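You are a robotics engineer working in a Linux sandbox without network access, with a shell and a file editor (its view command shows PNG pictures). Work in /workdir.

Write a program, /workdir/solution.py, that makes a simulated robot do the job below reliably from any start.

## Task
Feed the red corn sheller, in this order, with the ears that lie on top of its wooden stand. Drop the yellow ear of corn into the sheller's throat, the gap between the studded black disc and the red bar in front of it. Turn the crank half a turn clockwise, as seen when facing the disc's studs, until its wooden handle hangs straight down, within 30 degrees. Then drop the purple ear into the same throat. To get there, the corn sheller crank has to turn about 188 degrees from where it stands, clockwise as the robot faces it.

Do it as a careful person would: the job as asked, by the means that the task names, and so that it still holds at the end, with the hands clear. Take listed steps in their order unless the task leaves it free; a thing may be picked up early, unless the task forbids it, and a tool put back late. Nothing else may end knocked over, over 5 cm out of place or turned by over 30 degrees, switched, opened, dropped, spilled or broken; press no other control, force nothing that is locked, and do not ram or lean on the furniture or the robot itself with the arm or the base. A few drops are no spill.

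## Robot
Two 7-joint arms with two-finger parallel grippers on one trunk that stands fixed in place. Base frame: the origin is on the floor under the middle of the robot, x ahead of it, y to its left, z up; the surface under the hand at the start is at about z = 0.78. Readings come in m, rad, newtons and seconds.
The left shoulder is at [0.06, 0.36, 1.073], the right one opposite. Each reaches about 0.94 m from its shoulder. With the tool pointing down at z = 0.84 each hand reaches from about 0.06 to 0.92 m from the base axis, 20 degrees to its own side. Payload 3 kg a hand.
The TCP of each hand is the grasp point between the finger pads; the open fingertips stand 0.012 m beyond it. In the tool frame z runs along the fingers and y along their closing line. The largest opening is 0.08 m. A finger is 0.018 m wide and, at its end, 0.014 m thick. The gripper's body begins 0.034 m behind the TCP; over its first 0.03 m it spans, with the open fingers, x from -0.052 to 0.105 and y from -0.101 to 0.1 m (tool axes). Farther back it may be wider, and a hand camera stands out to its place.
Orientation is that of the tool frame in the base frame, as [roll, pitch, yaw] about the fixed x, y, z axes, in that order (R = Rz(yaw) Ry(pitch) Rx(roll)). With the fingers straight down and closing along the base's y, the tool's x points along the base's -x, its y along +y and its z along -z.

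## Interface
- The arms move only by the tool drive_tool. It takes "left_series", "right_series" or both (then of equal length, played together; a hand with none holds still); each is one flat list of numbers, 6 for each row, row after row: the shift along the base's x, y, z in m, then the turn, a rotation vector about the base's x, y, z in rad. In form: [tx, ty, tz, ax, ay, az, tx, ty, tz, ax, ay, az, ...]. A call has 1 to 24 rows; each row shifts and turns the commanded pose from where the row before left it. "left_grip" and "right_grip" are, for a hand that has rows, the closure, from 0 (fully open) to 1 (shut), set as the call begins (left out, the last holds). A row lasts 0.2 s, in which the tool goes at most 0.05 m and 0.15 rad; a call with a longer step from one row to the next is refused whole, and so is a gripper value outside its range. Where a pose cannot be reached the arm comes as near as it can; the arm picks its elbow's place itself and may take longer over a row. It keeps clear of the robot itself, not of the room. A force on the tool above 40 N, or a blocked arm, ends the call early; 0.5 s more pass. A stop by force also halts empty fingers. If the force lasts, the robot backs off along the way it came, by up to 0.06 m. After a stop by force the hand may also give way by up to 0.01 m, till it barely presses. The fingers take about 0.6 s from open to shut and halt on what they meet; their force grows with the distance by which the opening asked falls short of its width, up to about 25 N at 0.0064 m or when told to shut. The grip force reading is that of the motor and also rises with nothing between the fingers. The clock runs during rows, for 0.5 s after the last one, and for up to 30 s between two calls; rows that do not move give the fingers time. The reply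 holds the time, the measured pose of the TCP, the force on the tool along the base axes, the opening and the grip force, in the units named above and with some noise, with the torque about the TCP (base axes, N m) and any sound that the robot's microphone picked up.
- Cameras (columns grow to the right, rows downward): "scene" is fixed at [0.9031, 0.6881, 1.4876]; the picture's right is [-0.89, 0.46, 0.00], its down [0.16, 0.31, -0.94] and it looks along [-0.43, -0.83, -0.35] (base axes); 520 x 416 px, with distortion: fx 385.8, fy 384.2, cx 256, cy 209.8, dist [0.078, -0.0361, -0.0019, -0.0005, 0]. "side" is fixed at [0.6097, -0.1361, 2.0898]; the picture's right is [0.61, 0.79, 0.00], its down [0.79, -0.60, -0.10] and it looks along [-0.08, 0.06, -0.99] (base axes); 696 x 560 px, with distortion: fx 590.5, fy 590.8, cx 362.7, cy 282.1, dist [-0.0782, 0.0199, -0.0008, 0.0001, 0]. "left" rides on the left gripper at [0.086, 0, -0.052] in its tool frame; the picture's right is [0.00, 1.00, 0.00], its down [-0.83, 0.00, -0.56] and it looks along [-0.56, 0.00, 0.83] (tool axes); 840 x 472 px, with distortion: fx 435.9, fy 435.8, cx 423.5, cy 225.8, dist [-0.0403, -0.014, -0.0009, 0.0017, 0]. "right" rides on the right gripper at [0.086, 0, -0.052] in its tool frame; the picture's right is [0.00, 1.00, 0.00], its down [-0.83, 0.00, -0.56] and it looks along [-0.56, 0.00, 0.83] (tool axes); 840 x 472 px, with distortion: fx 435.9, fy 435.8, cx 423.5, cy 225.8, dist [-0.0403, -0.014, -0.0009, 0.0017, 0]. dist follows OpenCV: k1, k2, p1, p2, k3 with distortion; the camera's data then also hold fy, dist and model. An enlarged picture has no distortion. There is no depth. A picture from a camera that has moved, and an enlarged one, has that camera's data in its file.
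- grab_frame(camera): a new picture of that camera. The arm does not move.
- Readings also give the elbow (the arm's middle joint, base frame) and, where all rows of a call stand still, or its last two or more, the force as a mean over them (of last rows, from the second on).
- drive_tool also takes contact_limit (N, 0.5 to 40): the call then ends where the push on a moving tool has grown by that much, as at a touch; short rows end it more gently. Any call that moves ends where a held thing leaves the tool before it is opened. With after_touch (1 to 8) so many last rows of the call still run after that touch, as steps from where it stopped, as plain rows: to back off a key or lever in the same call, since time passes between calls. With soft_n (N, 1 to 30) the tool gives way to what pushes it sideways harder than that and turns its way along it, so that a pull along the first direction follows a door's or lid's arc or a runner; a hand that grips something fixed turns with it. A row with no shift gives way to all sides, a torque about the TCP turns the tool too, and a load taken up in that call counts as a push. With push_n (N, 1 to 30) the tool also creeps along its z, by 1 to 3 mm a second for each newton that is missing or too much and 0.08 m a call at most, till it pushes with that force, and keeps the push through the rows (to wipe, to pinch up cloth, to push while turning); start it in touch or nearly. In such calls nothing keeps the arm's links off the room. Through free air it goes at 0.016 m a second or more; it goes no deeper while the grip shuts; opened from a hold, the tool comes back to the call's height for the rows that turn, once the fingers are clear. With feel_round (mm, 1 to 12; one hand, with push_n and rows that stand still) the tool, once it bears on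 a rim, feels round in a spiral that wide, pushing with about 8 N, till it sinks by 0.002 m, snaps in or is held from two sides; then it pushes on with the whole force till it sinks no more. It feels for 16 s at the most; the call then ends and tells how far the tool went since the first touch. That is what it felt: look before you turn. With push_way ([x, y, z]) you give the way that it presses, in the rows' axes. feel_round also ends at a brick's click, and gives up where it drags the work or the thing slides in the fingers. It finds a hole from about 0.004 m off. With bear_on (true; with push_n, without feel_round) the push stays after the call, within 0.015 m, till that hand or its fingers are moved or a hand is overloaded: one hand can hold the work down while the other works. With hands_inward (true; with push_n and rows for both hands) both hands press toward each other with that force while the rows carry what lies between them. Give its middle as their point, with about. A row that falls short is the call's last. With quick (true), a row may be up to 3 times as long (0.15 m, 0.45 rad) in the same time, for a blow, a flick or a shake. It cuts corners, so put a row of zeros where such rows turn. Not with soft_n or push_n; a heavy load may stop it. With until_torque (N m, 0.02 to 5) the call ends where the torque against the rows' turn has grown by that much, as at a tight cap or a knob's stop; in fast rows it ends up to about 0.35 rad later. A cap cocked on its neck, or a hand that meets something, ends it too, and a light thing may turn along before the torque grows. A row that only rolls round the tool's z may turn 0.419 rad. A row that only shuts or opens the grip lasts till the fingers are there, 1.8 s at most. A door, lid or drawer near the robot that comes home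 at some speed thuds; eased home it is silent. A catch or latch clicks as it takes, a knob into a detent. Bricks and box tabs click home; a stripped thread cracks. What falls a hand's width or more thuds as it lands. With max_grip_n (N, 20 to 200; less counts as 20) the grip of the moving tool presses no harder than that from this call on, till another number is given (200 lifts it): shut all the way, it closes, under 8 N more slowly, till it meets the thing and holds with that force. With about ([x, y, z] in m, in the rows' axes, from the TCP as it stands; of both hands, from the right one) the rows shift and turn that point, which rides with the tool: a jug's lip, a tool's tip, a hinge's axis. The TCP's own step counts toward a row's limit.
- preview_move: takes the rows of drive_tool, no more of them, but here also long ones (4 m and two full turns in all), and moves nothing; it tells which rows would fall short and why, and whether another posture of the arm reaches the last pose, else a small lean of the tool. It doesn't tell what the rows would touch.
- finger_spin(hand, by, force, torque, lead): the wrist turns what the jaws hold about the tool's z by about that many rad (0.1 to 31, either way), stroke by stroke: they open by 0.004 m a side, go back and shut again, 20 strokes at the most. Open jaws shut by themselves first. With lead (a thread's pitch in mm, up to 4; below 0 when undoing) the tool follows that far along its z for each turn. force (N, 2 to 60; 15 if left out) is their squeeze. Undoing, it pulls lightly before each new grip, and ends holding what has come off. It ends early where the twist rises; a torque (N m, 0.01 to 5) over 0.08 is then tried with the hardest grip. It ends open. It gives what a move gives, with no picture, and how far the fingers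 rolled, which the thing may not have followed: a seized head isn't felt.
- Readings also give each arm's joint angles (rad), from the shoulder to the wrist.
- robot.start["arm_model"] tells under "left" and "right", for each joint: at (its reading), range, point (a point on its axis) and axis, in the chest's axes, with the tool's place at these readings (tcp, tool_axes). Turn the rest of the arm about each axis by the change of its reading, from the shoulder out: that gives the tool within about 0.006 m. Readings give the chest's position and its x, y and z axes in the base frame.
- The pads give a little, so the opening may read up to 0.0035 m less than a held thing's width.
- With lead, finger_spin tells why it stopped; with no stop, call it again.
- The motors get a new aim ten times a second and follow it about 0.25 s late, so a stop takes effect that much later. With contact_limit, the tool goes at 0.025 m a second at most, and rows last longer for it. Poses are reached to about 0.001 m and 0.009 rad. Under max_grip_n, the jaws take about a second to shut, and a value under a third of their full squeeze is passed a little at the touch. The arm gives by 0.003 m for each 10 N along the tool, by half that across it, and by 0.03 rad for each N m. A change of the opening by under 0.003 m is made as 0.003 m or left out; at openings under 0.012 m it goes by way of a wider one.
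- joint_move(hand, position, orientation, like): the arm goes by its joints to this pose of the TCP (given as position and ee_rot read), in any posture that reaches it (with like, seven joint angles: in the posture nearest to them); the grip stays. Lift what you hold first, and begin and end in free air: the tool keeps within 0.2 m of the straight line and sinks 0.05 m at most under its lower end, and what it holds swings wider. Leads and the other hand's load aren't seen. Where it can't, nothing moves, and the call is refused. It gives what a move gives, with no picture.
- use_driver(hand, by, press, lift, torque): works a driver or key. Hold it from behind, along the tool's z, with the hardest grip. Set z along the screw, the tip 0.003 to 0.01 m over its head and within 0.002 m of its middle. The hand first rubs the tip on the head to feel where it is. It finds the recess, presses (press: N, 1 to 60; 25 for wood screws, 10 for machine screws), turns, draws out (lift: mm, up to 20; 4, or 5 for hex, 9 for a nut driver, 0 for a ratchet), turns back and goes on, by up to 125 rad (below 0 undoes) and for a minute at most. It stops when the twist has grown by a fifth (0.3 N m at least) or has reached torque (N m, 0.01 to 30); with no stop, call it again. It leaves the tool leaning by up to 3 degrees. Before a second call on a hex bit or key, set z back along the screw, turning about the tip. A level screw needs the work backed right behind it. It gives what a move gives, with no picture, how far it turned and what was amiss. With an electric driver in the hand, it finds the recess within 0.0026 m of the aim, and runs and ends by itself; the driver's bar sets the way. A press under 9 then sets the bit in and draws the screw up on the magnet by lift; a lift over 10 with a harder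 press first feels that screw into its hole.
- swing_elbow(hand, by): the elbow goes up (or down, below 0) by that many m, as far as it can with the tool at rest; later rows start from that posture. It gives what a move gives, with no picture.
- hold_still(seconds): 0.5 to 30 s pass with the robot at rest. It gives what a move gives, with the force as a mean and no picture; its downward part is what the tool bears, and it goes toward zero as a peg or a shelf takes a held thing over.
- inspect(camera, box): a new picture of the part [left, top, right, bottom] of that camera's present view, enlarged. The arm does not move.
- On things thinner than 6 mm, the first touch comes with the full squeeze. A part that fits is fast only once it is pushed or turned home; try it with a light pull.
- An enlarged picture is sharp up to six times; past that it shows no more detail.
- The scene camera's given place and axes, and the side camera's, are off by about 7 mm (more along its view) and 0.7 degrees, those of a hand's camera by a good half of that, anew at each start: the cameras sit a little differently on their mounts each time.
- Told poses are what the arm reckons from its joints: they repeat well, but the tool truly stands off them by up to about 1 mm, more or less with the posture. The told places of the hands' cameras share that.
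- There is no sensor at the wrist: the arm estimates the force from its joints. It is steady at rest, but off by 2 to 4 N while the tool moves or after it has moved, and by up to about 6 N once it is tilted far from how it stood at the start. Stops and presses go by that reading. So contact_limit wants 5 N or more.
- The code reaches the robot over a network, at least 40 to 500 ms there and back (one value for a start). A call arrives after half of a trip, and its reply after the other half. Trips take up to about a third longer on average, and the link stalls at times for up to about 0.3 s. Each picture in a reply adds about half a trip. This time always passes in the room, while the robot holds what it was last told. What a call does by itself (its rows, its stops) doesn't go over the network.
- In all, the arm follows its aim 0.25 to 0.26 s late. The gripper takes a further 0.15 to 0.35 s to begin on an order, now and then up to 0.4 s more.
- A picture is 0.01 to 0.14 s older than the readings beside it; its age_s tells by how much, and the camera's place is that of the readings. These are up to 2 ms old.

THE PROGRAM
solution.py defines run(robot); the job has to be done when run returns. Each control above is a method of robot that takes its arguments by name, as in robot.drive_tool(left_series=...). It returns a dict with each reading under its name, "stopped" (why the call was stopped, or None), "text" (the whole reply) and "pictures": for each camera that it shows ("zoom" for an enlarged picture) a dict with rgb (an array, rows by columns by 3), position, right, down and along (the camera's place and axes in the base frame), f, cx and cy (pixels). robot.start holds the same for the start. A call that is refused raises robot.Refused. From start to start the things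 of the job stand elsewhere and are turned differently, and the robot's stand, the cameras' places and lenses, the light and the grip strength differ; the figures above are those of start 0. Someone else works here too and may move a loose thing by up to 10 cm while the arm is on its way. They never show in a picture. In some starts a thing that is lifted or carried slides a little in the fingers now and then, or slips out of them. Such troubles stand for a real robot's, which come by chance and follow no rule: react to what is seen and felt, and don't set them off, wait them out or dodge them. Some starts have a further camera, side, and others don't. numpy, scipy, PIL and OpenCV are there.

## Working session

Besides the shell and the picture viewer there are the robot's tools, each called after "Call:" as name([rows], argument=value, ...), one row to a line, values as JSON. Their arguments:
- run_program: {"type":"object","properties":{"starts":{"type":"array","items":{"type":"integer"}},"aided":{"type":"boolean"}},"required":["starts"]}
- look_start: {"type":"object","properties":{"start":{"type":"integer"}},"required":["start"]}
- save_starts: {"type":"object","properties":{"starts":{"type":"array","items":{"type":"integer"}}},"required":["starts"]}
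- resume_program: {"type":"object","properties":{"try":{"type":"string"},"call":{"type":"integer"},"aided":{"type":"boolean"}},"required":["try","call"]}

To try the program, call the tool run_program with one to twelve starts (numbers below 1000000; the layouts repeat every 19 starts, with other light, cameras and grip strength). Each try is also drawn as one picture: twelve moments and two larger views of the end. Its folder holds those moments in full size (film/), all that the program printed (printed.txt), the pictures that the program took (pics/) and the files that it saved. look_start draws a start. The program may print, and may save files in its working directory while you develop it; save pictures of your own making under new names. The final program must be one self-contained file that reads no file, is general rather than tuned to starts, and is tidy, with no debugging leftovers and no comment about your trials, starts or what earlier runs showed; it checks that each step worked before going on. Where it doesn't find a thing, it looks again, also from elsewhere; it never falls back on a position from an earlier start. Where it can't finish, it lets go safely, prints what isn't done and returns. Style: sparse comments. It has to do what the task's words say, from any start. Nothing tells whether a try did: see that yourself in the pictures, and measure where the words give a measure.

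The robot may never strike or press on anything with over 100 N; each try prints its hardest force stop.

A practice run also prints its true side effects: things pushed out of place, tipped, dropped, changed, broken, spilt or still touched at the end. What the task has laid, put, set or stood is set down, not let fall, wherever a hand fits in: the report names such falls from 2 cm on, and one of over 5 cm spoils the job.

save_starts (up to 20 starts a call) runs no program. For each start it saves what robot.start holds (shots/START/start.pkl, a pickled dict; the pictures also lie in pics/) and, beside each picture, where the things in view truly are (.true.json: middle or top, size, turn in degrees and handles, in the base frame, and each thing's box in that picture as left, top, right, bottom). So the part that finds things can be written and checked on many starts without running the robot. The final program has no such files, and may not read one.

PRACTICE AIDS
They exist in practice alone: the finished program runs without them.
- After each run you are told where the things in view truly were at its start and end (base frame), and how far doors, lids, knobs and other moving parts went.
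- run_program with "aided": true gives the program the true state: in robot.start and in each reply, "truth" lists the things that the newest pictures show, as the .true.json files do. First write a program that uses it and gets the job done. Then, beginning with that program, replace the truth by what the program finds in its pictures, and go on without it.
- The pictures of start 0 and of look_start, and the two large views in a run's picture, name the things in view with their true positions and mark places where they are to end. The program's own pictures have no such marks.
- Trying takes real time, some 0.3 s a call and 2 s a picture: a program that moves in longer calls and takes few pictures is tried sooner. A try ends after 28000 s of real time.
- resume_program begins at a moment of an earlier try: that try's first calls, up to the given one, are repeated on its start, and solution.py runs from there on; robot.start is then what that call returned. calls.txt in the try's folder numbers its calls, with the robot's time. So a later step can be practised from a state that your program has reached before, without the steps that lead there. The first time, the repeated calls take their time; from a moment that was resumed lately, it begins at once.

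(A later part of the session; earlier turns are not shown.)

```bash
cd /workdir && ls && wc -l src/* && cat src/a_geom.py src/b_see.py
```

```text
base.py
e.py
ed.py
h.py
kin.py
lib.py
mk.sh
mont.py
mounts.pkl
pics
runs
shots
solution.py
src
start0
summ.py
t1.py
t10.py
t11.py
t12.py
t13.py
t14.py
t15.py
t16.py
t2.py
t3.py
t4.py
t5.py
t6.py
t7.py
t8.py
t9.py
v
  200 src/a_geom.py
  407 src/b_see.py
  197 src/c_kin.py
  128 src/d_plan.py
  249 src/e_job.py
   69 src/z_dev.py
 1250 total
"""Feed a hand-cranked corn sheller: yellow ear, half a turn of the crank, purple ear."""
import functools
import itertools

import cv2
import numpy as np
from scipy.ndimage import gaussian_filter1d
from scipy.spatial.transform import Rotation

X, Y, Z = np.eye(3)
DEG = np.pi / 180
SIDES = ("left", "right")
TABLE_GUESS = 0.78
WITHIN_REACH = (0.1, -0.65), (1.15, 0.65)
FREE_HEIGHT = TABLE_GUESS + 0.48  # a hand up here clears everything on the stand
FULL_OPENING = 0.08
TOUCH = 8  # N


class Trouble(Exception):
    """A step can't be finished."""


# ---------------------------------------------------------------- geometry

def unit(v):
    v = np.asarray(v, float)
    return v / (np.linalg.norm(v, axis=-1, keepdims=True) + 1e-12)


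def turn(axis, angle):
    return cv2.Rodrigues(np.asarray(axis, float) * angle)[0]


def turn_between(start, end):
    return Rotation.from_matrix(end @ start.T).as_rotvec()


def wrap(angle):
    return (angle + np.pi) % (2 * np.pi) - np.pi


def frame(z, x_hint):
    z = unit(z)
    x = unit(x_hint - z * (z @ x_hint))
    return np.column_stack([x, np.cross(z, x), z])


def line(start, end, step=0.035, angle=0.12):
    """Poses after start, up to and with end."""
    shift, spin = end[0] - start[0], turn_between(start[1], end[1])
    n = int(np.ceil(max(np.linalg.norm(shift) / step, np.linalg.norm(spin) / angle, 1)))
    return [(start[0] + shift * k / n, turn(spin, k / n) @ start[1]) for k in range(1, n + 1)]


def polyline(poses, **pace):
    return [p for a, b in zip(poses, poses[1:]) for p in line(a, b, **pace)]


class Solid:
    """A box, or a cylinder along its own x."""

    def __init__(self, name, paint, low, high, is_round=False):
        self.name, self.paint, self.is_round = name, paint, is_round
        self.centre = np.add(high, low) / 2
        self.half = np.subtract(high, low) / 2
        self.axes = np.eye(3)

    def placed(self, rotation, shift=0.0):
        out = Solid(self.name, self.paint, -self.half, self.half, self.is_round)
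        out.centre, out.axes = rotation @ self.centre + shift, rotation @ self.axes
        return out

    def corners(self):
        if self.is_round:
            ring = np.arange(32) * np.pi / 16
            local = [(x, np.cos(a), np.sin(a)) for x in (-1, 1) for a in ring]
        else:
            local = list(itertools.product((-1, 1), repeat=3))
        return (np.array(local) * self.half) @ self.axes.T + self.centre

    def distance(self, points):
        local = np.abs((points - self.centre) @ self.axes)
        if self.is_round:
            over = np.column_stack([local[:, 0], np.hypot(local[:, 1], local[:, 2])]) - self.half[:2]
        else:
            over = local - self.half
        return np.linalg.norm(np.maximum(over, 0), axis=1) + np.minimum(over.max(axis=1), 0)

    def hit(self, eye, rays):
        """How far along each ray the solid begins; inf for a miss."""
        o = (eye - self.centre) @ self.axes / self.half
        d = rays @ self.axes / self.half + 1e-12
        near, far = (-np.sign(d) - o) / d, (np.sign(d) - o) / d
        if self.is_round:
            a, b = (d[:, 1:] ** 2).sum(axis=1), d[:, 1:] @ o[1:]
            square = b * b - a * (o[1:] @ o[1:] - 1)
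            root = np.sign(square) * np.sqrt(np.abs(square))
            near[:, 1:], far[:, 1:] = ((-b - root) / a)[:, None], ((-b + root) / a)[:, None]
        near, far = near.max(axis=1), far.min(axis=1)
        return np.where((near < far) & (near > 0), near, np.inf)


def rod(name, paint, x0, x1, radius, z=0.0):
    return Solid(name, paint, (x0, -radius, z - radius), (x1, radius, z + radius), True)


# ---------------------------------------------------------------- the things

# The sheller's frame: origin in the middle of the disc's studded face, x along the shaft
# toward the crank, z up. The crank's angle is 0 with the handle up and grows clockwise.
AXLE_HEIGHT = 0.22
CRANK_RADIUS = 0.15
BODY = [
    Solid("cheek", "red", (-0.077, -0.099, -0.0395), (-0.0025, -0.093, 0.088)),
    Solid("cheek", "red", (-0.077, 0.093, -0.0395), (0.040, 0.099, 0.088)),
    Solid("bar", "red", (-0.0487, -0.093, -0.0015), (0.0487, 0.093, 0.0015)).placed(turn(Y, 46 * DEG), -0.0413 * X),
    Solid("post", "red", (0.023, 0.101, -0.220), (0.057, 0.130, 0.020)),
    Solid("beam", "red", (0.025, 0.000, -0.0135), (0.057, 0.101, 0.0135)),
    Solid("foot", "red", (-0.029, 0.100, -0.220), (0.090, 0.159, -0.210)),
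    rod("bearing", "red", 0.017, 0.074, 0.020),
    rod("disc", "black", 0.0, 0.014, 0.0857),
    rod("shaft", "black", 0.074, 0.1425, 0.0086),
]
CRANK = [
    Solid("lever", "black", (0.129, -0.006, -0.0115), (0.1415, 0.006, 0.1615)),
    rod("handle", "wood", 0.144, 0.228, 0.0135, CRANK_RADIUS),
]
BOWL_PROFILE = ((0.0, 0.02, 0.066), (0.02, 0.04, 0.081), (0.04, 0.06, 0.09), (0.06, 0.077, 0.095))  # from, to, radius
EAR_RADIUS = 0.02
EAR_PROFILE = np.array([(-0.075, 0.015), (-0.068, 0.019), (-0.05, 0.0205), (-0.015, 0.02), (0.02, 0.019),
                        (0.04, 0.0168), (0.06, 0.0132), (0.071, 0.0105), (0.075, 0.007)])  # butt to tip: place, radius


class Ear:
    """An ear of corn; its axis points to the tip."""

    name = "ear"

    def __init__(self, paint, centre, axis):
        self.paint, self.centre, self.axis = paint, np.array(centre, float), unit(axis)

    def placed(self, rotation, shift=0.0):
        return Ear(self.paint, rotation @ self.centre + shift, rotation @ self.axis)

    def relative_to(self, pose):
        return self.placed(pose[1].T, -pose[1].T @ pose[0])

    def corners(self):
        across = frame(self.axis, np.eye(3)[np.abs(self.axis).argmin()]).T
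        angles = np.arange(20)[:, None] * np.pi / 10
        ring = np.cos(angles) * across[0] + np.sin(angles) * across[1]
        return np.vstack([self.centre + s * self.axis + r * ring for s, r in EAR_PROFILE])

    def spheres(self):
        places = np.linspace(-0.058, 0.062, 9)
        return np.column_stack([self.centre + places[:, None] * self.axis, np.interp(places, *EAR_PROFILE.T)])

    def distance(self, points):
        spheres = self.spheres()
        return (np.linalg.norm(points[:, None] - spheres[:, :3], axis=2) - spheres[:, 3]).min(axis=1)


class Sheller:
    def __init__(self, origin, yaw, crank=0.0):
        self.origin, self.yaw, self.crank = np.array(origin, float), yaw, crank
        self.axes = turn(Z, yaw)
        self.table = self.origin[2] - AXLE_HEIGHT

    def point(self, *local):
        return self.axes @ local + self.origin

    def body(self):
        return [s.placed(self.axes, self.origin) for s in BODY]

    def crank_parts(self, angle=None):
        return [s.placed(self.axes @ turn(X, self.crank if angle is None else angle), self.origin) for s in CRANK]

    def solids(self):
        return self.body() + self.crank_parts()

    def swung(self, pose, angle):
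        """The pose, turned about the shaft."""
        spin = turn(self.axes[:, 0], angle)
        return spin @ (pose[0] - self.origin) + self.origin, spin @ pose[1]

    def arc(self, pose, start, end):
        return [self.swung(pose, a) for a in np.linspace(start, end, 2 + int(abs(end - start) / (4 * DEG)))]

    def angle_of(self, point):
        _, y, z = (point - self.origin) @ self.axes
        return np.pi / 2 + np.arctan2(-z, -y)

    def in_throat(self, ear):
        x, y, z = (ear.centre - self.origin) @ self.axes
        return -0.066 < x < 0.005 and abs(y) < 0.08 and -0.02 < z < 0.07


def bowl_solids(foot):
    return [rod("bowl", "yellow", *ring).placed(turn(Y, -np.pi / 2), foot) for ring in BOWL_PROFILE]


# ---------------------------------------------------------------- pictures

class View:
    """One picture. Its mount is the camera's small offset and twist from its told place."""

    def __init__(self, camera, picture, mount):
        self.camera, self.mount = camera, mount
        self.rgb = np.asarray(picture["rgb"], np.float32)
        self.height, self.width = self.rgb.shape[:2]
        self.told_eye = np.array(picture["position"], float)
        self.told_axes = np.array([picture[k] for k in ("right", "down", "along")], float)
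        self.focal = np.array([picture["f"], picture.get("fy") or picture["f"]], float)
        self.middle = np.array([picture["cx"], picture["cy"]], float)
        self.filled_paints = {}
        self.dist = np.zeros(5) if picture.get("dist") is None else np.array(picture["dist"], float)

    @property
    def eye(self):
        return self.told_eye + self.mount[:3] @ self.told_axes

    @property
    def axes(self):
        return turn(self.mount[3:], 1) @ self.told_axes

    def project(self, points):
        local = (points - self.eye) @ self.axes.T
        x, y = (local[:, :2] / np.maximum(local[:, 2:], 1e-3)).T
        k1, k2, p1, p2, k3 = self.dist
        r2 = np.minimum(x * x + y * y, 1.5)
        gain = 1 + r2 * (k1 + r2 * (k2 + r2 * k3)) + 2 * np.clip(p1 * y + p2 * x, -0.02, 0.02)
        return np.column_stack([x * gain + p2 * r2, y * gain + p1 * r2]) * self.focal + self.middle

    def rays(self, pixels):
        flat = cv2.undistortPoints(((pixels - self.middle) / self.focal).reshape(-1, 1, 2), np.eye(3), self.dist)
        return unit(np.column_stack([flat[:, 0], np.ones(len(flat))]) @ self.axes)

    def on_level(self, pixels, z):
        rays = self.rays(pixels)
        return self.eye + rays * ((z - self.eye[2]) / np.minimum(rays[:, 2:], -1e-3))

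    def holds(self, pixels, margin=2):
        u, v = pixels.T
        return (u >= margin) & (v >= margin) & (u < self.width - 1 - margin) & (v < self.height - 1 - margin)

    def shows(self, pixels, margin=2):
        """Inside the picture and clear of a hand camera's own open fingers."""
        seen = self.holds(pixels, margin)
        if self.camera in SIDES:
            x, y = ((pixels - self.middle) / self.focal).T
            seen &= (y < 0.25) | (np.abs(x) < 0.3)
        return seen

    def first_hit(self, pixels, solids):
        """Index of the solid that each pixel shows (-1 for none), and its distance."""
        if len(pixels) == 0 or not solids:
            return np.full(len(pixels), -1), np.full(len(pixels), np.inf)
        rays, eye = self.rays(pixels), self.eye
        depth = np.array([s.hit(eye, rays) for s in solids])
        nearest = depth.min(axis=0)
        return np.where(np.isfinite(nearest), depth.argmin(axis=0), -1), nearest

    def sees(self, points, solids):
        pixels = self.project(points)
        seen = self.shows(pixels)
        seen[seen] = self.first_hit(pixels[seen], solids)[1] > np.linalg.norm(points[seen] - self.eye, axis=1)
        return seen

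    def votes(self, paint, points, solids=()):
        """From -1 to 1, whether each point has that paint; 0 where it is hidden."""
        seen = self.sees(points, solids)
        return np.where(seen, 2 * sample(self.paints[paint], self.project(points)) - 1, 0), seen

    def filled(self, ear):
        """The ear's paint, with the holes closed that glints and cracks leave at its distance."""
        gap = 0.006 * self.focal[0] / max(np.linalg.norm(ear.centre - self.eye) - 0.03, 0.05)
        key = ear.paint, 4 * int(gap / 4) + 1
        if key not in self.filled_paints:
            paint = cv2.morphologyEx(self.paints[ear.paint], cv2.MORPH_OPEN, disc(key[1] // 5 | 1))
            self.filled_paints[key] = cv2.morphologyEx(paint, cv2.MORPH_CLOSE, disc(key[1]))
        return self.filled_paints[key]

    def paints(self):
        """From 0 to 1 for each pixel and paint, by colour ratios taken against the stand's wood."""
        r, g, b = np.log(cv2.GaussianBlur(self.rgb, (0, 0), 1.3) + 4).transpose(2, 0, 1)
        blue, green, light = b - g + 0.52, g - r + 0.39, r - 5.0
        wood = (np.abs(blue) < 0.2) & (np.abs(green) < 0.15) & (light > -0.7)
        if wood.mean() > 0.05:
            blue, green, light = (c - np.median(c[wood]) for c in (blue, green, light))
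        hue = 1.4 * green - blue  # nearly the same in sun and shade

        def all_of(*margins):
            soft = np.clip(0.5 + np.min(margins, axis=0) / 0.1, 0, 1)
            return cv2.morphologyEx(soft, cv2.MORPH_CLOSE, disc(5))

        return {
            "yellow": all_of(np.maximum(hue - 0.21, -blue - 0.55), 0.25 - blue, green + 0.65, light + 1.8),
            "purple": all_of(blue - 0.28 + 0.4 * np.clip(-0.8 - light, 0, 0.3), -hue - 0.17, green + 0.25, light + 1.7),
            "white": all_of(blue - 0.1, green - 0.13, light + 0.55),
            "wood": all_of(0.13 - np.abs(hue), 0.22 - np.abs(blue), light + 0.9),
            "red": all_of(-green - 0.42, -hue - 0.55),
        }


def disc(size):
    return cv2.getStructuringElement(cv2.MORPH_ELLIPSE, (size, size))


def sample(image, pixels):
    u = np.clip(pixels[..., 0], 0, image.shape[1] - 1.001)
    v = np.clip(pixels[..., 1], 0, image.shape[0] - 1.001)
    i, j = v.astype(int), u.astype(int)
    a, b = ((w % 1).reshape(w.shape + (1,) * (image.ndim - 2)) for w in (v, u))
    return ((image[i, j] * (1 - b) + image[i, j + 1] * b) * (1 - a)
            + (image[i + 1, j] * (1 - b) + image[i + 1, j + 1] * b) * a)


def outline(view, thing, spacing):
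    """Points on a convex thing's outline, and the outward direction of each in the picture."""
    corners = thing.corners()
    corners = corners[(corners - view.eye) @ view.axes[2] > 0.01]
    if len(corners) < 4:
        return np.zeros((0, 3)), np.zeros((0, 2))
    pixels = view.project(corners)
    ring = cv2.convexHull(pixels.astype(np.float32), returnPoints=False).ravel()
    after = np.roll(ring, -1)
    sides = pixels[after] - pixels[ring]
    ends = np.concatenate([[0], np.cumsum(np.linalg.norm(sides, axis=1))])
    place = np.interp(np.arange(spacing / 2, ends[-1] - 1e-6, spacing), ends, np.arange(len(ends)))
    k, part = place.astype(int), (place % 1)[:, None]
    return corners[ring[k]] * (1 - part) + corners[after[k]] * part, unit(sides[k, ::-1] * (1, -1))


def across(view, points, normals, edges):
    return ((view.project(points) - edges) * normals).sum(axis=1)


def robust_step(misfit, values, expected, spread, scale):
    """A reweighted Gauss-Newton step on pixel misfits, with a prior on the values."""
    now = misfit(values)
    jac = np.column_stack([(misfit(values + d) - now) / 1e-5 for d in 1e-5 * np.eye(len(values))])
    weighted = jac.T / (1 + (now / scale) ** 2) / 9
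    return values - np.linalg.solve(weighted @ jac + np.diag(spread ** -2.0),
                                    weighted @ now + (values - expected) / spread ** 2)


class Plan:
    """A level grid over an area (its low and high corner), on which shapes are matched to what the pictures show."""

    def __init__(self, cell, area=WITHIN_REACH):
        self.cell = cell
        self.x, self.y = np.meshgrid(*(np.arange(low, high, cell) for low, high in zip(*area)), indexing="ij")

    def votes(self, views, paint, z, solids=()):
        points = np.column_stack([self.x.ravel(), self.y.ravel(), np.full(self.x.size, z)])
        votes, seen = np.sum([v.votes(paint, points, solids) for v in views], axis=0)
        return (votes / np.maximum(seen, 1)).reshape(self.x.shape), seen.reshape(self.x.shape)

    def patch(self, radius):
        n = int(radius / self.cell)
        return np.mgrid[-n:n + 1, -n:n + 1] * self.cell

    def peak(self, scores):
        at = np.unravel_index(scores.argmax(), scores.shape)
        return float(scores[at]), self.x[at], self.y[at]


def area_round(point, radius):
    return point[:2] - radius, point[:2] + radius


def correlate(image, shape):
    return cv2.filter2D(image.astype(np.float32), -1, shape.astype(np.float32), borderType=cv2.BORDER_CONSTANT)


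# ---------------------------------------------------------------- finding the sheller

def search_sheller(views):
    """The sheller's rough place and heading, from where all the pictures show red; or None."""
    plan = Plan(0.008)
    levels = np.arange(-0.21, 0.09, 0.024)
    maps = [plan.votes(views, "red", TABLE_GUESS + AXLE_HEIGHT + z) for z in levels]
    maps = [np.where(seen >= 2, votes * seen / len(views), -0.3) for votes, seen in maps]
    u, v = plan.patch(0.19)
    found = []
    for yaw in np.arange(-180, 180, 7.5) * DEG:
        red = [s for s in Sheller(np.zeros(3), yaw).body() if s.paint == "red"]
        total, size = 0, 0
        for z, votes in zip(levels, maps):
            points = np.column_stack([u.ravel(), v.ravel(), np.full(u.size, z)])
            gap = np.min([s.distance(points) for s in red], axis=0).reshape(u.shape)
            inside, around = gap < 0.004, (gap > 0.012) & (gap < 0.035)
            total = total + correlate(votes, inside - 0.4 * around * inside.sum() / around.sum())
            size += inside.sum()
        found.append(plan.peak(total / size) + (yaw,))
    score, x, y, yaw = max(found)
    return Sheller((x, y, TABLE_GUESS + AXLE_HEIGHT), yaw) if score > 0.1 else None


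def likeness(paint, rgb):
    """Falls by about 1 from a part with this paint to what lies behind it."""
    if paint == "black":
        return -np.log(rgb[..., 0] + 10) / 0.7
    return (rgb[..., 0] - rgb[..., 1]) / (rgb[..., 0] + rgb[..., 1] + 30) / (0.25 if paint == "red" else 0.1)


def search_crank(views, sheller):
    """The crank's rough angle, from its lever, which is darker than what lies beside it; or None."""
    angles = np.arange(-90, 270) * DEG
    ways = np.repeat([sheller.axes @ turn(X, a) @ Z for a in angles], 12, axis=0)
    points = sheller.point(CRANK[0].centre[0], 0, 0) + ways * np.tile(np.linspace(0.03, 0.135, 12), len(angles))[:, None]
    score = 0
    for view in views:
        beside = 0.013 * unit(np.cross(ways, points - view.eye))
        left, middle, right = (likeness("black", sample(view.rgb, view.project(points + k * beside))) for k in (-1, 0, 1))
        contrast = np.clip(middle - np.maximum(left, right), -0.5, 1)
        score = score + (contrast * view.sees(points, sheller.body())).reshape(len(angles), -1).mean(axis=1)
    score = gaussian_filter1d(score, 1.0, mode="wrap")
    return angles[score.argmax()] if score.max() > 0.4 else None


def part_edges(view, index, solids, reach):
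    """Visible outline points of one part, each with the likeliest edge within reach (pixels) of it."""
    paint = solids[index].paint
    points, normals = outline(view, solids[index], 7)
    pixels = view.project(points)
    inner, _ = view.first_hit(pixels - 2.5 * normals, solids)
    outer, depth = view.first_hit(pixels + 2.5 * normals, solids)
    keep = view.shows(pixels, 6) & (inner == index) & (np.array([s.paint for s in solids] + [""])[outer] != paint)
    keep &= depth > np.linalg.norm(points - view.eye, axis=1) - 0.003
    points, normals, pixels = points[keep], normals[keep], pixels[keep]

    steps = np.arange(-reach - 3, reach + 4)
    strip = sample(view.rgb, pixels[:, None] + steps[:, None] * normals[:, None])
    like = likeness(paint, strip)
    contrast = np.clip(like[:, :-4] - like[:, 4:], 0, 1)
    slope = np.linalg.norm(strip[:, 3:-1] - strip[:, 1:-3], axis=2)
    row, best = np.arange(len(points)), (contrast * np.sqrt(slope))[:, 1:-1].argmax(axis=1) + 1
    before, peak, after = (slope[row, best + k] for k in (-1, 0, 1))
    shift = steps[best + 2] + np.clip((after - before) / np.maximum(4 * peak - 2 * before - 2 * after, 1e-3), -1, 1)
    found = (contrast[row, best] > 0.35) & (peak > 10)
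    return points[found], normals[found], (pixels + shift[:, None] * normals)[found], len(points)


def fit_sheller(views, sheller, mounts):
    """Fits the sheller's body to the pictures' edges and, with it, corrects the cameras' mounts in place.

    Returns the sheller and the share of its outline that lies on an edge."""
    def apply(values):
        for mount, fitted in zip(mounts.values(), values[4:].reshape(-1, 6)):
            mount[:] = fitted
        return Sheller(values[:3], values[3])

    def misfit(values):
        trial = apply(values)
        return np.concatenate([across(v, local @ trial.axes.T + trial.origin, n, e) for v, local, n, e in pairs])

    values = np.concatenate([sheller.origin, [sheller.yaw], *mounts.values()])
    expected = np.concatenate([values[:2], [TABLE_GUESS + AXLE_HEIGHT, sheller.yaw], np.zeros(6 * len(mounts))])
    spread = np.concatenate([[0.05, 0.05, 0.006, 0.3]] + [
        np.repeat((0.003, 0.005) if camera in SIDES else (0.006, 0.01), 3) for camera in mounts])
    for reach in (12, 8, 5, 3, 3):  # pixels
        parts, pairs, sought = sheller.body(), [], 0
        for view, k in itertools.product(views, range(len(parts))):
            points, normals, edges, count = part_edges(view, k, parts, reach)
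            pairs.append((view, (points - sheller.origin) @ sheller.axes, normals, edges))
            sought += count
        for scale in (reach / 2, reach / 4):
            values = robust_step(misfit, values, expected, spread, scale)
        sheller = apply(values)
    return sheller, (np.abs(misfit(values)) < 2).sum() / max(sought, 1)


def fit_crank(views, sheller, angle, others):
    def misfit(values):
        spin = turn(sheller.axes[:, 0], values[0])
        return np.concatenate([across(v, (p - sheller.origin) @ spin.T + sheller.origin, n, e) for v, p, n, e, _ in pairs])

    for reach in (8, 5, 3):
        solids = sheller.crank_parts(angle) + sheller.body() + others
        pairs = [(view, *part_edges(view, k, solids, reach)) for view in views for k in range(len(CRANK))]
        angle += robust_step(misfit, np.zeros(1), np.zeros(1), np.array([0.05]), reach / 3)[0]
    return angle


def search_stand(views, sheller):
    """The area of the wooden top that the sheller stands on."""
    plan = Plan(0.008)
    votes, _ = plan.votes(views, "wood", sheller.table, sheller.body())
    _, labels = cv2.connectedComponents((cv2.blur(votes, (7, 7)) > 0.2).astype(np.uint8))
    near = labels[(labels > 0) & (np.hypot(plan.x - sheller.origin[0], plan.y - sheller.origin[1]) < 0.3)]
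    if len(near) * plan.cell ** 2 < 0.08:
        return WITHIN_REACH
    cells = np.dstack([plan.x, plan.y])[labels == np.bincount(near).argmax()]
    return cells.min(axis=0) - 0.05, cells.max(axis=0) + 0.05


def search_bowl(views, sheller):
    """The foot of the kernel bowl, from its white inside; or None."""
    plan = Plan(0.003, area_round(sheller.origin, 0.3))
    _, rim, radius = BOWL_PROFILE[-1]
    votes, _ = plan.votes(views, "white", sheller.table + rim, sheller.body())
    out = np.hypot(*plan.patch(radius + 0.025)) - radius + 0.002
    inside, around = (out < 0) & (out > -0.03), (out > 0) & (out < 0.02)
    score, x, y = plan.peak(correlate(votes, inside / inside.sum() - around / around.sum()))
    return np.array([x, y, sheller.table]) if score > 0.4 else None


# ---------------------------------------------------------------- finding the ears

def ear_outline(view, ear, solids, margin):
    """The part of an ear's outline that can be told from what is round it."""
    points, normals = outline(view, ear, 5)
    pixels = view.project(points)
    outer, depth = view.first_hit(pixels + margin * normals, solids)
    keep = view.shows(pixels) & (depth > np.linalg.norm(points - view.eye, axis=1) - 0.015)
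    keep &= np.array([s.paint for s in solids] + [""])[outer] != ear.paint
    return points[keep], normals[keep]


def fit_ear(views, ear, solids, spread, axes=np.eye(3), expected=None):
    """Fits an ear to the border of its colour. spread: how far it may be shifted and turned about these axes."""
    expected = expected or ear

    def moved(points, values):
        return (points - ear.centre) @ turn(axes @ values[3:], 1).T + ear.centre + axes @ values[:3]

    def misfit(values):
        return np.concatenate([across(v, moved(p, values), n, e) / size for v, p, n, e, size in pairs])

    for reach in (14, 12, 9, 6, 4, 3, 3):  # mm
        pairs = []
        for view in views:
            size = view.focal[0] * 0.001 / np.linalg.norm(ear.centre - view.eye)
            points, normals = ear_outline(view, ear, solids, 2 + 2 * size)
            steps = np.linspace(-1, 1, 41) * (reach * size + 2)
            spots = view.project(points)[:, None] + steps[:, None] * normals[:, None]
            border = np.cumsum(sample(view.filled(ear), spots) - 0.5, axis=1).argmax(axis=1)
            edges = spots[np.arange(len(points)), border] + (steps[1] - steps[0]) / 2 * normals
            pairs.append((view, points, normals, edges, max(size, 1)))
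        prior = np.concatenate([(expected.centre - ear.centre) @ axes, np.cross(ear.axis, expected.axis) @ axes])
        values = robust_step(misfit, np.zeros(6), prior, np.array(spread), reach / 2)
        centre, tip = moved(np.array([ear.centre, ear.centre + ear.axis]), values)
        ear = Ear(ear.paint, centre, tip - centre)
    return ear


def ear_match(views, ear, solids):
    """How well the ear's shape covers its colour (0 to 1), and the share of it that the best picture shows."""
    common = either = shown = 0
    for view in views:
        distance = np.linalg.norm(ear.centre - view.eye)
        if (ear.centre - view.eye) @ view.axes[2] < 0.03:
            continue
        hull = cv2.convexHull(view.project(ear.corners()).astype(np.float32))[:, 0]
        pad = 0.012 * view.focal[0] / distance
        low, high = np.maximum(hull.min(axis=0) - pad, -300), np.minimum(hull.max(axis=0) + pad, view.width + 300)
        if (high <= low).any():
            continue
        cell = (high - low).max() / 90
        inside = np.zeros((91, 91), np.uint8)
        cv2.fillConvexPoly(inside, np.round(16 * (hull - low) / cell).astype(np.int32), 1, shift=4)
        rows, columns = np.nonzero(cv2.distanceTransform(1 - inside, cv2.DIST_L2, 3) * cell < pad)
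        inside, pixels = inside[rows, columns], np.column_stack([columns, rows]) * cell + low
        hit, depth = view.first_hit(pixels, solids)
        seen = view.shows(pixels) & (depth > distance - 0.02)
        seen &= np.array([s.paint for s in solids] + [""])[hit] != ear.paint
        colour = sample(view.filled(ear), pixels[seen])
        common += (colour * inside[seen]).sum()
        either += np.maximum(colour, inside[seen]).sum()
        shown = max(shown, inside[seen].sum() / max(inside.sum(), 1))
    return common / max(either, 1), shown


LYING = (0.03, 0.03, 0.0005, 0.003, 0.003, 0.5)
FREE = (0.03, 0.03, 0.03, 0.4, 0.4, 0.4)
IN_HAND = (0.01, 0.001, 0.002, 0.003, 0.05, 0.01)


def search_ear(views, paint, area, z, solids, spread=LYING):
    """The ear of this colour that lies in the area at about the height z; or None."""
    plan = Plan(0.004, area)
    votes, _ = plan.votes(views, paint, z, solids)
    u, v = plan.patch(0.1)
    headings = np.arange(0, 180, 10) * DEG
    scores = []
    for a in headings:
        out = np.maximum(np.abs(u * np.cos(a) + v * np.sin(a)) - 0.073, np.abs(v * np.cos(a) - u * np.sin(a)) - 0.018)
        inside, around = out < 0, (out > 0.006) & (out < 0.02)
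        scores.append(correlate(votes, inside / inside.sum() - 0.8 * around / around.sum()))
    heading, scores = headings[np.argmax(scores, axis=0)], np.max(scores, axis=0)
    best, best_match = None, 0.6
    for _ in range(3):
        score, x, y = plan.peak(scores)
        if score < 0.6:
            break
        axis = turn(Z, heading.flat[scores.argmax()]) @ X
        scores[np.hypot(plan.x - x, plan.y - y) < 0.06] = -1
        for way in (axis, -axis):
            ear = fit_ear(views, Ear(paint, (x, y, z), way), solids, spread)
            match, shown = ear_match(views, ear, solids)
            match -= 0.15 * (1 - shown)
            if shown > 0.45 and match > best_match:
                best, best_match = ear, match
    return best
```

```bash
cd /workdir && cat src/c_kin.py src/d_plan.py
```

```text
# ---------------------------------------------------------------- the arm's reach and bulk

@functools.lru_cache(maxsize=None)
def hand_spheres(opening):
    """Centres and radii, in the tool frame, of spheres that fill the hand."""
    s = []
    for side, x in itertools.product((-1, 1), (-0.003, 0.003)):
        for out, z, r in ((0.007, 0.006, 0.008), (0.007, -0.004, 0.008), (0.013, -0.014, 0.008), (0.018, -0.026, 0.009)):
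            s.append((x, side * (opening / 2 + out), z, r))
    for y in np.linspace(-0.091, 0.091, 15):
        s += [(-0.009, y, -0.044, 0.012), (0.009, y, -0.044, 0.012)]
    for y in np.linspace(-0.08, 0.08, 9):
        s += [(0, y, -0.066, 0.025), (0, y, -0.095, 0.028)]
    for y, z in itertools.product((-0.011, 0.011), (-0.052, -0.072)):
        s.append((-0.041, y, z, 0.015))
    s += [(0.091, 0, -0.066, 0.022), (0.065, 0, -0.077, 0.012), (0.045, 0, -0.086, 0.012), (0.05, -0.055, -0.125, 0.03)]
    s += [(0, 0, z, 0.05) for z in (-0.13, -0.16, -0.19, -0.22, -0.255)]
    return np.array(s)


class Chain:
    """Kinematics of one arm, from the robot's own description of it."""

    LINK_RADII = np.array([0.06, 0.06, 0.06, 0.035, 0.035, 0.035, 0.05, 0.06, 0.062, 0.065, 0.065, 0.065, 0.065])

    def __init__(self, start, side):
        model = start["arm_model"][side]
        chest, axes = np.array(start["chest position"]), np.array(start["chest axes"])
        self.zero = np.array(model["at"])
        self.low, self.high = np.array(model["range"]).T
        self.points = np.array(model["point"]) @ axes + chest
        self.axes = unit(np.array(model["axis"]) @ axes)
        self.tcp = np.array(model["tcp"]) @ axes + chest
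        self.tool = (np.array(model["tool_axes"]) @ axes).T

    def forward(self, q):
        rotation, shift = np.eye(3), np.zeros(3)
        points, axes = np.empty((7, 3)), np.empty((7, 3))
        for i in range(7):
            points[i], axes[i] = rotation @ self.points[i] + shift, rotation @ self.axes[i]
            rotation = rotation @ turn(self.axes[i], q[i] - self.zero[i])
            shift = points[i] - rotation @ self.points[i]
        return rotation @ self.tcp + shift, rotation @ self.tool, points, axes

    def solve(self, pose, q):
        """Joint angles near q for the pose, or None."""
        low, high = self.low + 0.04, self.high - 0.04
        low[3] = 0.62  # keeps the elbow from stretching
        for _ in range(14):
            position, rotation, points, axes = self.forward(q)
            error = np.concatenate([pose[0] - position, 0.3 * cv2.Rodrigues(pose[1] @ rotation.T)[0].ravel()])
            if error @ error < 0.0007 ** 2:
                return q
            jac = np.vstack([np.cross(axes, position - points).T, 0.3 * axes.T])
            for _ in range(2):
                step = jac.T @ np.linalg.solve(jac @ jac.T + 2e-4 * np.eye(6), error)
                stuck = ((q <= low) & (step < 0)) | ((q >= high) & (step > 0))
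                if not stuck.any():
                    break
                jac[:, stuck] = 0
            q = np.clip(q + step * min(1, 0.4 / (np.abs(step).max() + 1e-9)), low, high)
        return None

    def follow(self, poses, q):
        out = []
        for pose in poses:
            q = self.solve(pose, q)
            if q is None:
                return None
            out.append(q)
        return out

    def postures(self, pose, swings=(0,)):
        """Joint angles for the pose, with the elbow swung aside by each of these angles."""
        for swing in swings:
            for roll in (-0.8, -2.6, 1.0):
                seed = np.array([0, 0.2 + abs(swing), swing, 1.5, 0, 1.45 - abs(swing), roll])
                path = self.follow(line(self.forward(seed)[:2], pose, step=0.1, angle=0.4), seed)
                if path:
                    yield path[-1]
                    break

    def link_spheres(self, q):
        _, _, points, axes = self.forward(q)
        upper, elbow, wrist, side = points[2], points[3], points[4], axes[5]
        back = axes[4] * np.sign(axes[4] @ (elbow - wrist))
        forearm = ((0, 0), (0.04, 0), (0.072, 0), (0.092, 0.06), (0.087, 0.1), (0.08, 0.14), (0.05, 0.18), (0, 0.22), (0, 0.29))
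        centres = [wrist + a * side + b * back for a, b in forearm]
        centres += [elbow + 0.05 * axes[3], elbow - 0.05 * axes[3], 0.75 * upper + 0.25 * points[0], (upper + points[0]) / 2]
        return np.column_stack([centres, self.LINK_RADII])


def clearance(spheres, solids, table):
    centres, radii = spheres[:, :3], spheres[:, 3]
    return min([(centres[:, 2] - radii).min() - table] + [(s.distance(centres) - radii).min() for s in solids])


def carried(spheres, poses):
    return np.vstack([np.column_stack([spheres[:, :3] @ r.T + p, spheres[:, 3]]) for p, r in poses])


def backed(pose, distance):
    return pose[0] - distance * pose[1][:, 2], pose[1]


def raised(pose, height):
    return np.append(pose[0][:2], max(pose[0][2], height)), pose[1]


class Arm:
    def __init__(self, robot, side, readings):
        self.robot, self.side, self.readings = robot, side, readings
        self.chain = Chain(robot.start, side)
        picture = robot.start["pictures"][side]
        position, rotation = self.pose
        self.camera_place = (np.array(picture["position"]) - position) @ rotation
        self.camera_axes = np.array([picture[k] for k in ("right", "down", "along")]) @ rotation
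        self.rest = np.array([0.33, 0.48 if side == "left" else -0.48, 1.35]), frame(-Z, -X)

    def reading(self, name):
        return np.array(self.readings[f"{self.side}_{name}"], float)

    @property
    def pose(self):
        return self.reading("position"), Rotation.from_euler("xyz", self.reading("ee_rot")).as_matrix()

    @property
    def joints(self):
        return self.reading("joint angles")

    @property
    def width(self):
        return float(self.reading("gripper_width"))

    def is_at(self, pose):
        position, rotation = self.pose
        return np.linalg.norm(pose[0] - position) < 0.005 and np.linalg.norm(turn_between(rotation, pose[1])) < 0.05

    def looking(self, eye, target):
        """The pose that puts the hand's camera at eye, facing the target."""
        along = unit(target - eye)
        down = frame(along, Z)[:, 0]
        rotation = np.column_stack([np.cross(down, along), down, along]) @ self.camera_axes
        rotation = frame(rotation[:, 2], rotation[:, 0])
        return eye - rotation @ self.camera_place, rotation

    def drive(self, poses, **options):
        """One row from each pose to the next; False if the move was stopped."""
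        rows = [np.append(b[0] - a[0], turn_between(a[1], b[1])) for a, b in zip(poses, poses[1:])]
        for k in range(0, len(rows), 24):
            reply = self.robot.drive_tool(**{f"{self.side}_series": np.ravel(rows[k:k + 24]).tolist()}, **options)
            self.readings.update(reply)
            if reply["stopped"]:
                return False
        return True

    def go(self, *poses, step=0.035, **options):
        start = self.pose
        return self.drive([start] + polyline([start, *poses], step=step), **options) and self.is_at(poses[-1])

    def feel_to(self, pose):
        return self.go(pose, step=0.005, contact_limit=TOUCH)

    def grip(self, opening):
        if abs(self.width - opening) > 0.001:
            self.drive([self.pose] * 2, **{f"{self.side}_grip": float(np.clip(1 - opening / FULL_OPENING, 0, 1))})
        return self.width

    def wait(self, seconds):
        self.readings.update(self.robot.hold_still(seconds=seconds))

    def rise(self):
        """Straight up, or drawing in toward the shoulder where that is out of reach."""
        position, rotation = raised(self.pose, FREE_HEIGHT)
        if not self.chain.follow(line(self.pose, (position, rotation)), self.joints):
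            position += 0.12 * unit((self.chain.points[0] - position) * (1, 1, 0))
        if self.pose[0][2] < FREE_HEIGHT - 0.02 and not self.go((position, rotation)):
            raise Trouble(f"the {self.side} hand can't rise")

    def travel(self, pose, posture=None):
        """Takes the empty hand up, across above everything, and down to the pose."""
        if self.is_at(pose) and posture is None:
            return
        high = raised(pose, FREE_HEIGHT)
        self.rise()
        if posture is None:
            posture = next(self.chain.postures(high), self.joints)
        try:
            self.readings.update(self.robot.joint_move(
                hand=self.side, position=high[0].tolist(), like=posture.tolist(),
                orientation=Rotation.from_matrix(high[1]).as_euler("xyz").tolist()))
        except self.robot.Refused:
            self.go(high)
        if not (self.is_at(pose) or self.is_at(high) and self.go(pose)):
            raise Trouble(f"the {self.side} hand didn't get where it was sent")


# ---------------------------------------------------------------- planning

def rehearse(arm, stations, posture, solids, table, opening, held=None):
    """The least clearance along these poses and the posture at their end; -inf and None if out of reach."""
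    poses = polyline(stations, step=0.015, angle=0.15)
    path = arm.chain.follow(poses, posture)
    if path is None:
        return -np.inf, None
    load = hand_spheres(opening) if held is None else np.vstack([hand_spheres(opening), held.spheres()])
    spheres = np.vstack([carried(load, poses)] + [arm.chain.link_spheres(q) for q in path])
    return clearance(spheres, solids, table), path[-1]


def over_throat(sheller, held, way, ahead=-0.047, height=0.135, lean=5):
    """The hand's pose that has the held ear level and lengthwise over the throat."""
    down = sheller.axes @ turn(Y, -lean * DEG) @ -Z
    rotation = frame(way * sheller.axes[:, 1], down) @ frame(held.axis, Z).T
    return sheller.point(ahead, 0, height) - rotation @ held.centre, rotation


def plan_release(sheller, held, way, opening, solids):
    """The lowest pose over the throat that leaves the fingers room to open; or None."""
    spheres = np.vstack([hand_spheres(opening), held.spheres()])
    for height, ahead, lean in itertools.product(np.arange(0.055, 0.11, 0.005), (-0.044, -0.048, -0.052), (5, 10, 15)):
        pose = over_throat(sheller, held, way, ahead, height, lean)
        if clearance(carried(spheres, [pose]), solids, sheller.table) > 0.005:
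            return pose
    return None


def plan_carry(arm, start, posture, sheller, held, solids):
    """The poses that take a held ear from start to above the throat, and the way its tip will point; or None."""
    ends = {way: over_throat(sheller, held, way) for way in (1, -1)}
    for way in sorted(ends, key=lambda w: np.linalg.norm(turn_between(start[1], ends[w][1]))):
        stations = [start, raised(start, ends[way][0][2]), ends[way]]
        if rehearse(arm, stations, posture, solids, sheller.table, 2 * EAR_RADIUS, held)[0] > 0.008:
            return stations[1:], way
    return None


class Grasp:
    """A way to take an ear: its camera's side, where along the ear, and how the hand is turned off the plumb."""

    def __init__(self, arm, facing, offset, roll, pitch, skew, opening):
        self.arm, self.facing, self.offset, self.opening = arm, facing, offset, opening
        self.roll, self.pitch, self.skew = roll * DEG, pitch * DEG, skew * DEG
        self.aside = np.zeros(3)

    def pose(self, ear):
        level = turn(Z, self.skew) @ frame(self.facing * ear.axis, -Z)[:, ::-1] * (1, -1, 1)
        rotation = level @ turn(X, self.roll) @ turn(Y, self.pitch)
        return backed((ear.centre + self.offset * self.facing * ear.axis, rotation), 0.022 * abs(self.roll))

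    def hover(self, ear):
        position, rotation = backed(self.pose(ear), 0.14)
        return position + (0.04 - self.offset) * rotation[:, 0] + self.aside, rotation

    def held(self, ear):
        position, rotation = self.pose(ear)
        return ear.relative_to((position, turn(Z, -self.skew) @ rotation))

    def awkwardness(self, ear):
        to_shoulder = self.arm.chain.points[0] - ear.centre
        return (3 * np.linalg.norm(to_shoulder) - 0.5 * self.facing * ear.axis @ unit(to_shoulder)
                + 40 * abs(self.offset - 0.008) + 3 * abs(self.roll) + 3 * abs(self.pitch) + 6 * abs(self.skew)
                - 20 * self.opening)


def plan_grasp(arms, ear, sheller, solids):
    """The plainest grasp with room for the hand and arm, and the posture to come down from."""
    grasps = [Grasp(*choice) for choice in itertools.product(
        arms, (1, -1), (0.008, 0.022, 0.036), (0, -13, 13), (0, -15, 15, -30, 30), (0, -15, 15, -30, 30), (0.076, 0.058))]
    grasps = sorted((g for g in grasps if g.opening > 0.05 + 0.03 * abs(g.skew)), key=lambda g: g.awkwardness(ear))
    for margin in (0.016, 0.009, 0.004):
        floor = sheller.table + 0.002 - margin
        for grasp in grasps:
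            arm, pose, held = grasp.arm, grasp.pose(ear), grasp.held(ear)
            if clearance(carried(hand_spheres(grasp.opening), [pose]), solids, floor) < margin:
                continue
            posture = next(arm.chain.postures(pose), None)
            if posture is None or grasp.skew and clearance(carried(held.spheres(), [pose]), solids, 0) < 0:
                continue
            for distance in (0, 0.04, 0.08):
                grasp.aside = distance * unit((ear.centre - sheller.origin) * (1, 1, 0))
                hover = grasp.hover(ear)
                low, at_hover = rehearse(arm, [pose, backed(pose, 0.05), hover], posture, solids, floor, grasp.opening)
                if low < margin:
                    continue
                lift = line(backed(pose, 0.05), hover, step=0.015)
                high, on_top = rehearse(arm, [hover, raised(hover, FREE_HEIGHT)], at_hover, solids, floor, FULL_OPENING)
                if (min(high, clearance(carried(held.spheres(), lift), solids, 0)) > margin
                        and plan_carry(arm, hover, at_hover, sheller, held, solids)
                        and plan_release(sheller, held, 1, 0.05, solids)):
                    return grasp, on_top
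    raise Trouble(f"there is no room to grasp the {ear.paint} ear")


def plan_crank(arm, sheller, solids):
    """Strokes that bring the handle straight down, and the posture to come down from.

    In a stroke the hand turns with the crank, so that the handle can't roll between the pads. Each is its
    end angle and the hand's pose for a crank angle of 0. The hand leans toward the side that the handle passes."""
    def strokes_for(along, side_leans, fore_leans):
        for end in np.linspace(sheller.crank, np.pi, 2 + int(abs(np.pi - sheller.crank) / (50 * DEG)))[1:]:
            side, fore = (np.interp(end / DEG, (40, 180), leans) * DEG for leans in (side_leans, fore_leans))
            rotation = sheller.axes @ turn(X, side - end) @ turn(Y, -fore) @ frame(-Z, X)
            yield end, (sheller.point(along, 0, CRANK_RADIUS), rotation)

    best, most_room = None, 0.003
    for along, top, fore, bottom in itertools.product((0.195, 0.183), (62, 78), (0, 8), (45, 50, 55)):
        strokes = list(strokes_for(along, (top, bottom), (14, fore)))
        starts = [sheller.crank] + [end for end, _ in strokes]
        poses = [pose for start, (end, grip) in zip(starts, strokes) for pose in sheller.arc(grip, start, end)]
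        ready = backed(poses[0], 0.11)
        backward = poses[::-1] + [ready, raised(ready, FREE_HEIGHT)]
        by_lever = clearance(carried(hand_spheres(0.05), [grip for _, grip in strokes]), sheller.crank_parts(0)[:1], 0)
        for posture in arm.chain.postures(poses[-1], (0.6, 0.3, 0.9)):
            room, on_top = rehearse(arm, backward, posture, solids, sheller.table, 0.05)
            if min(room, by_lever) > most_room:
                best, most_room = (strokes, on_top), min(room, by_lever)
                plan_crank.info = (along, top, fore, bottom, room, by_lever, posture)
            if most_room > 0.015:
                return best
    if best is None:
        raise Trouble("the arm can't follow the crank's arc")
    return best
```

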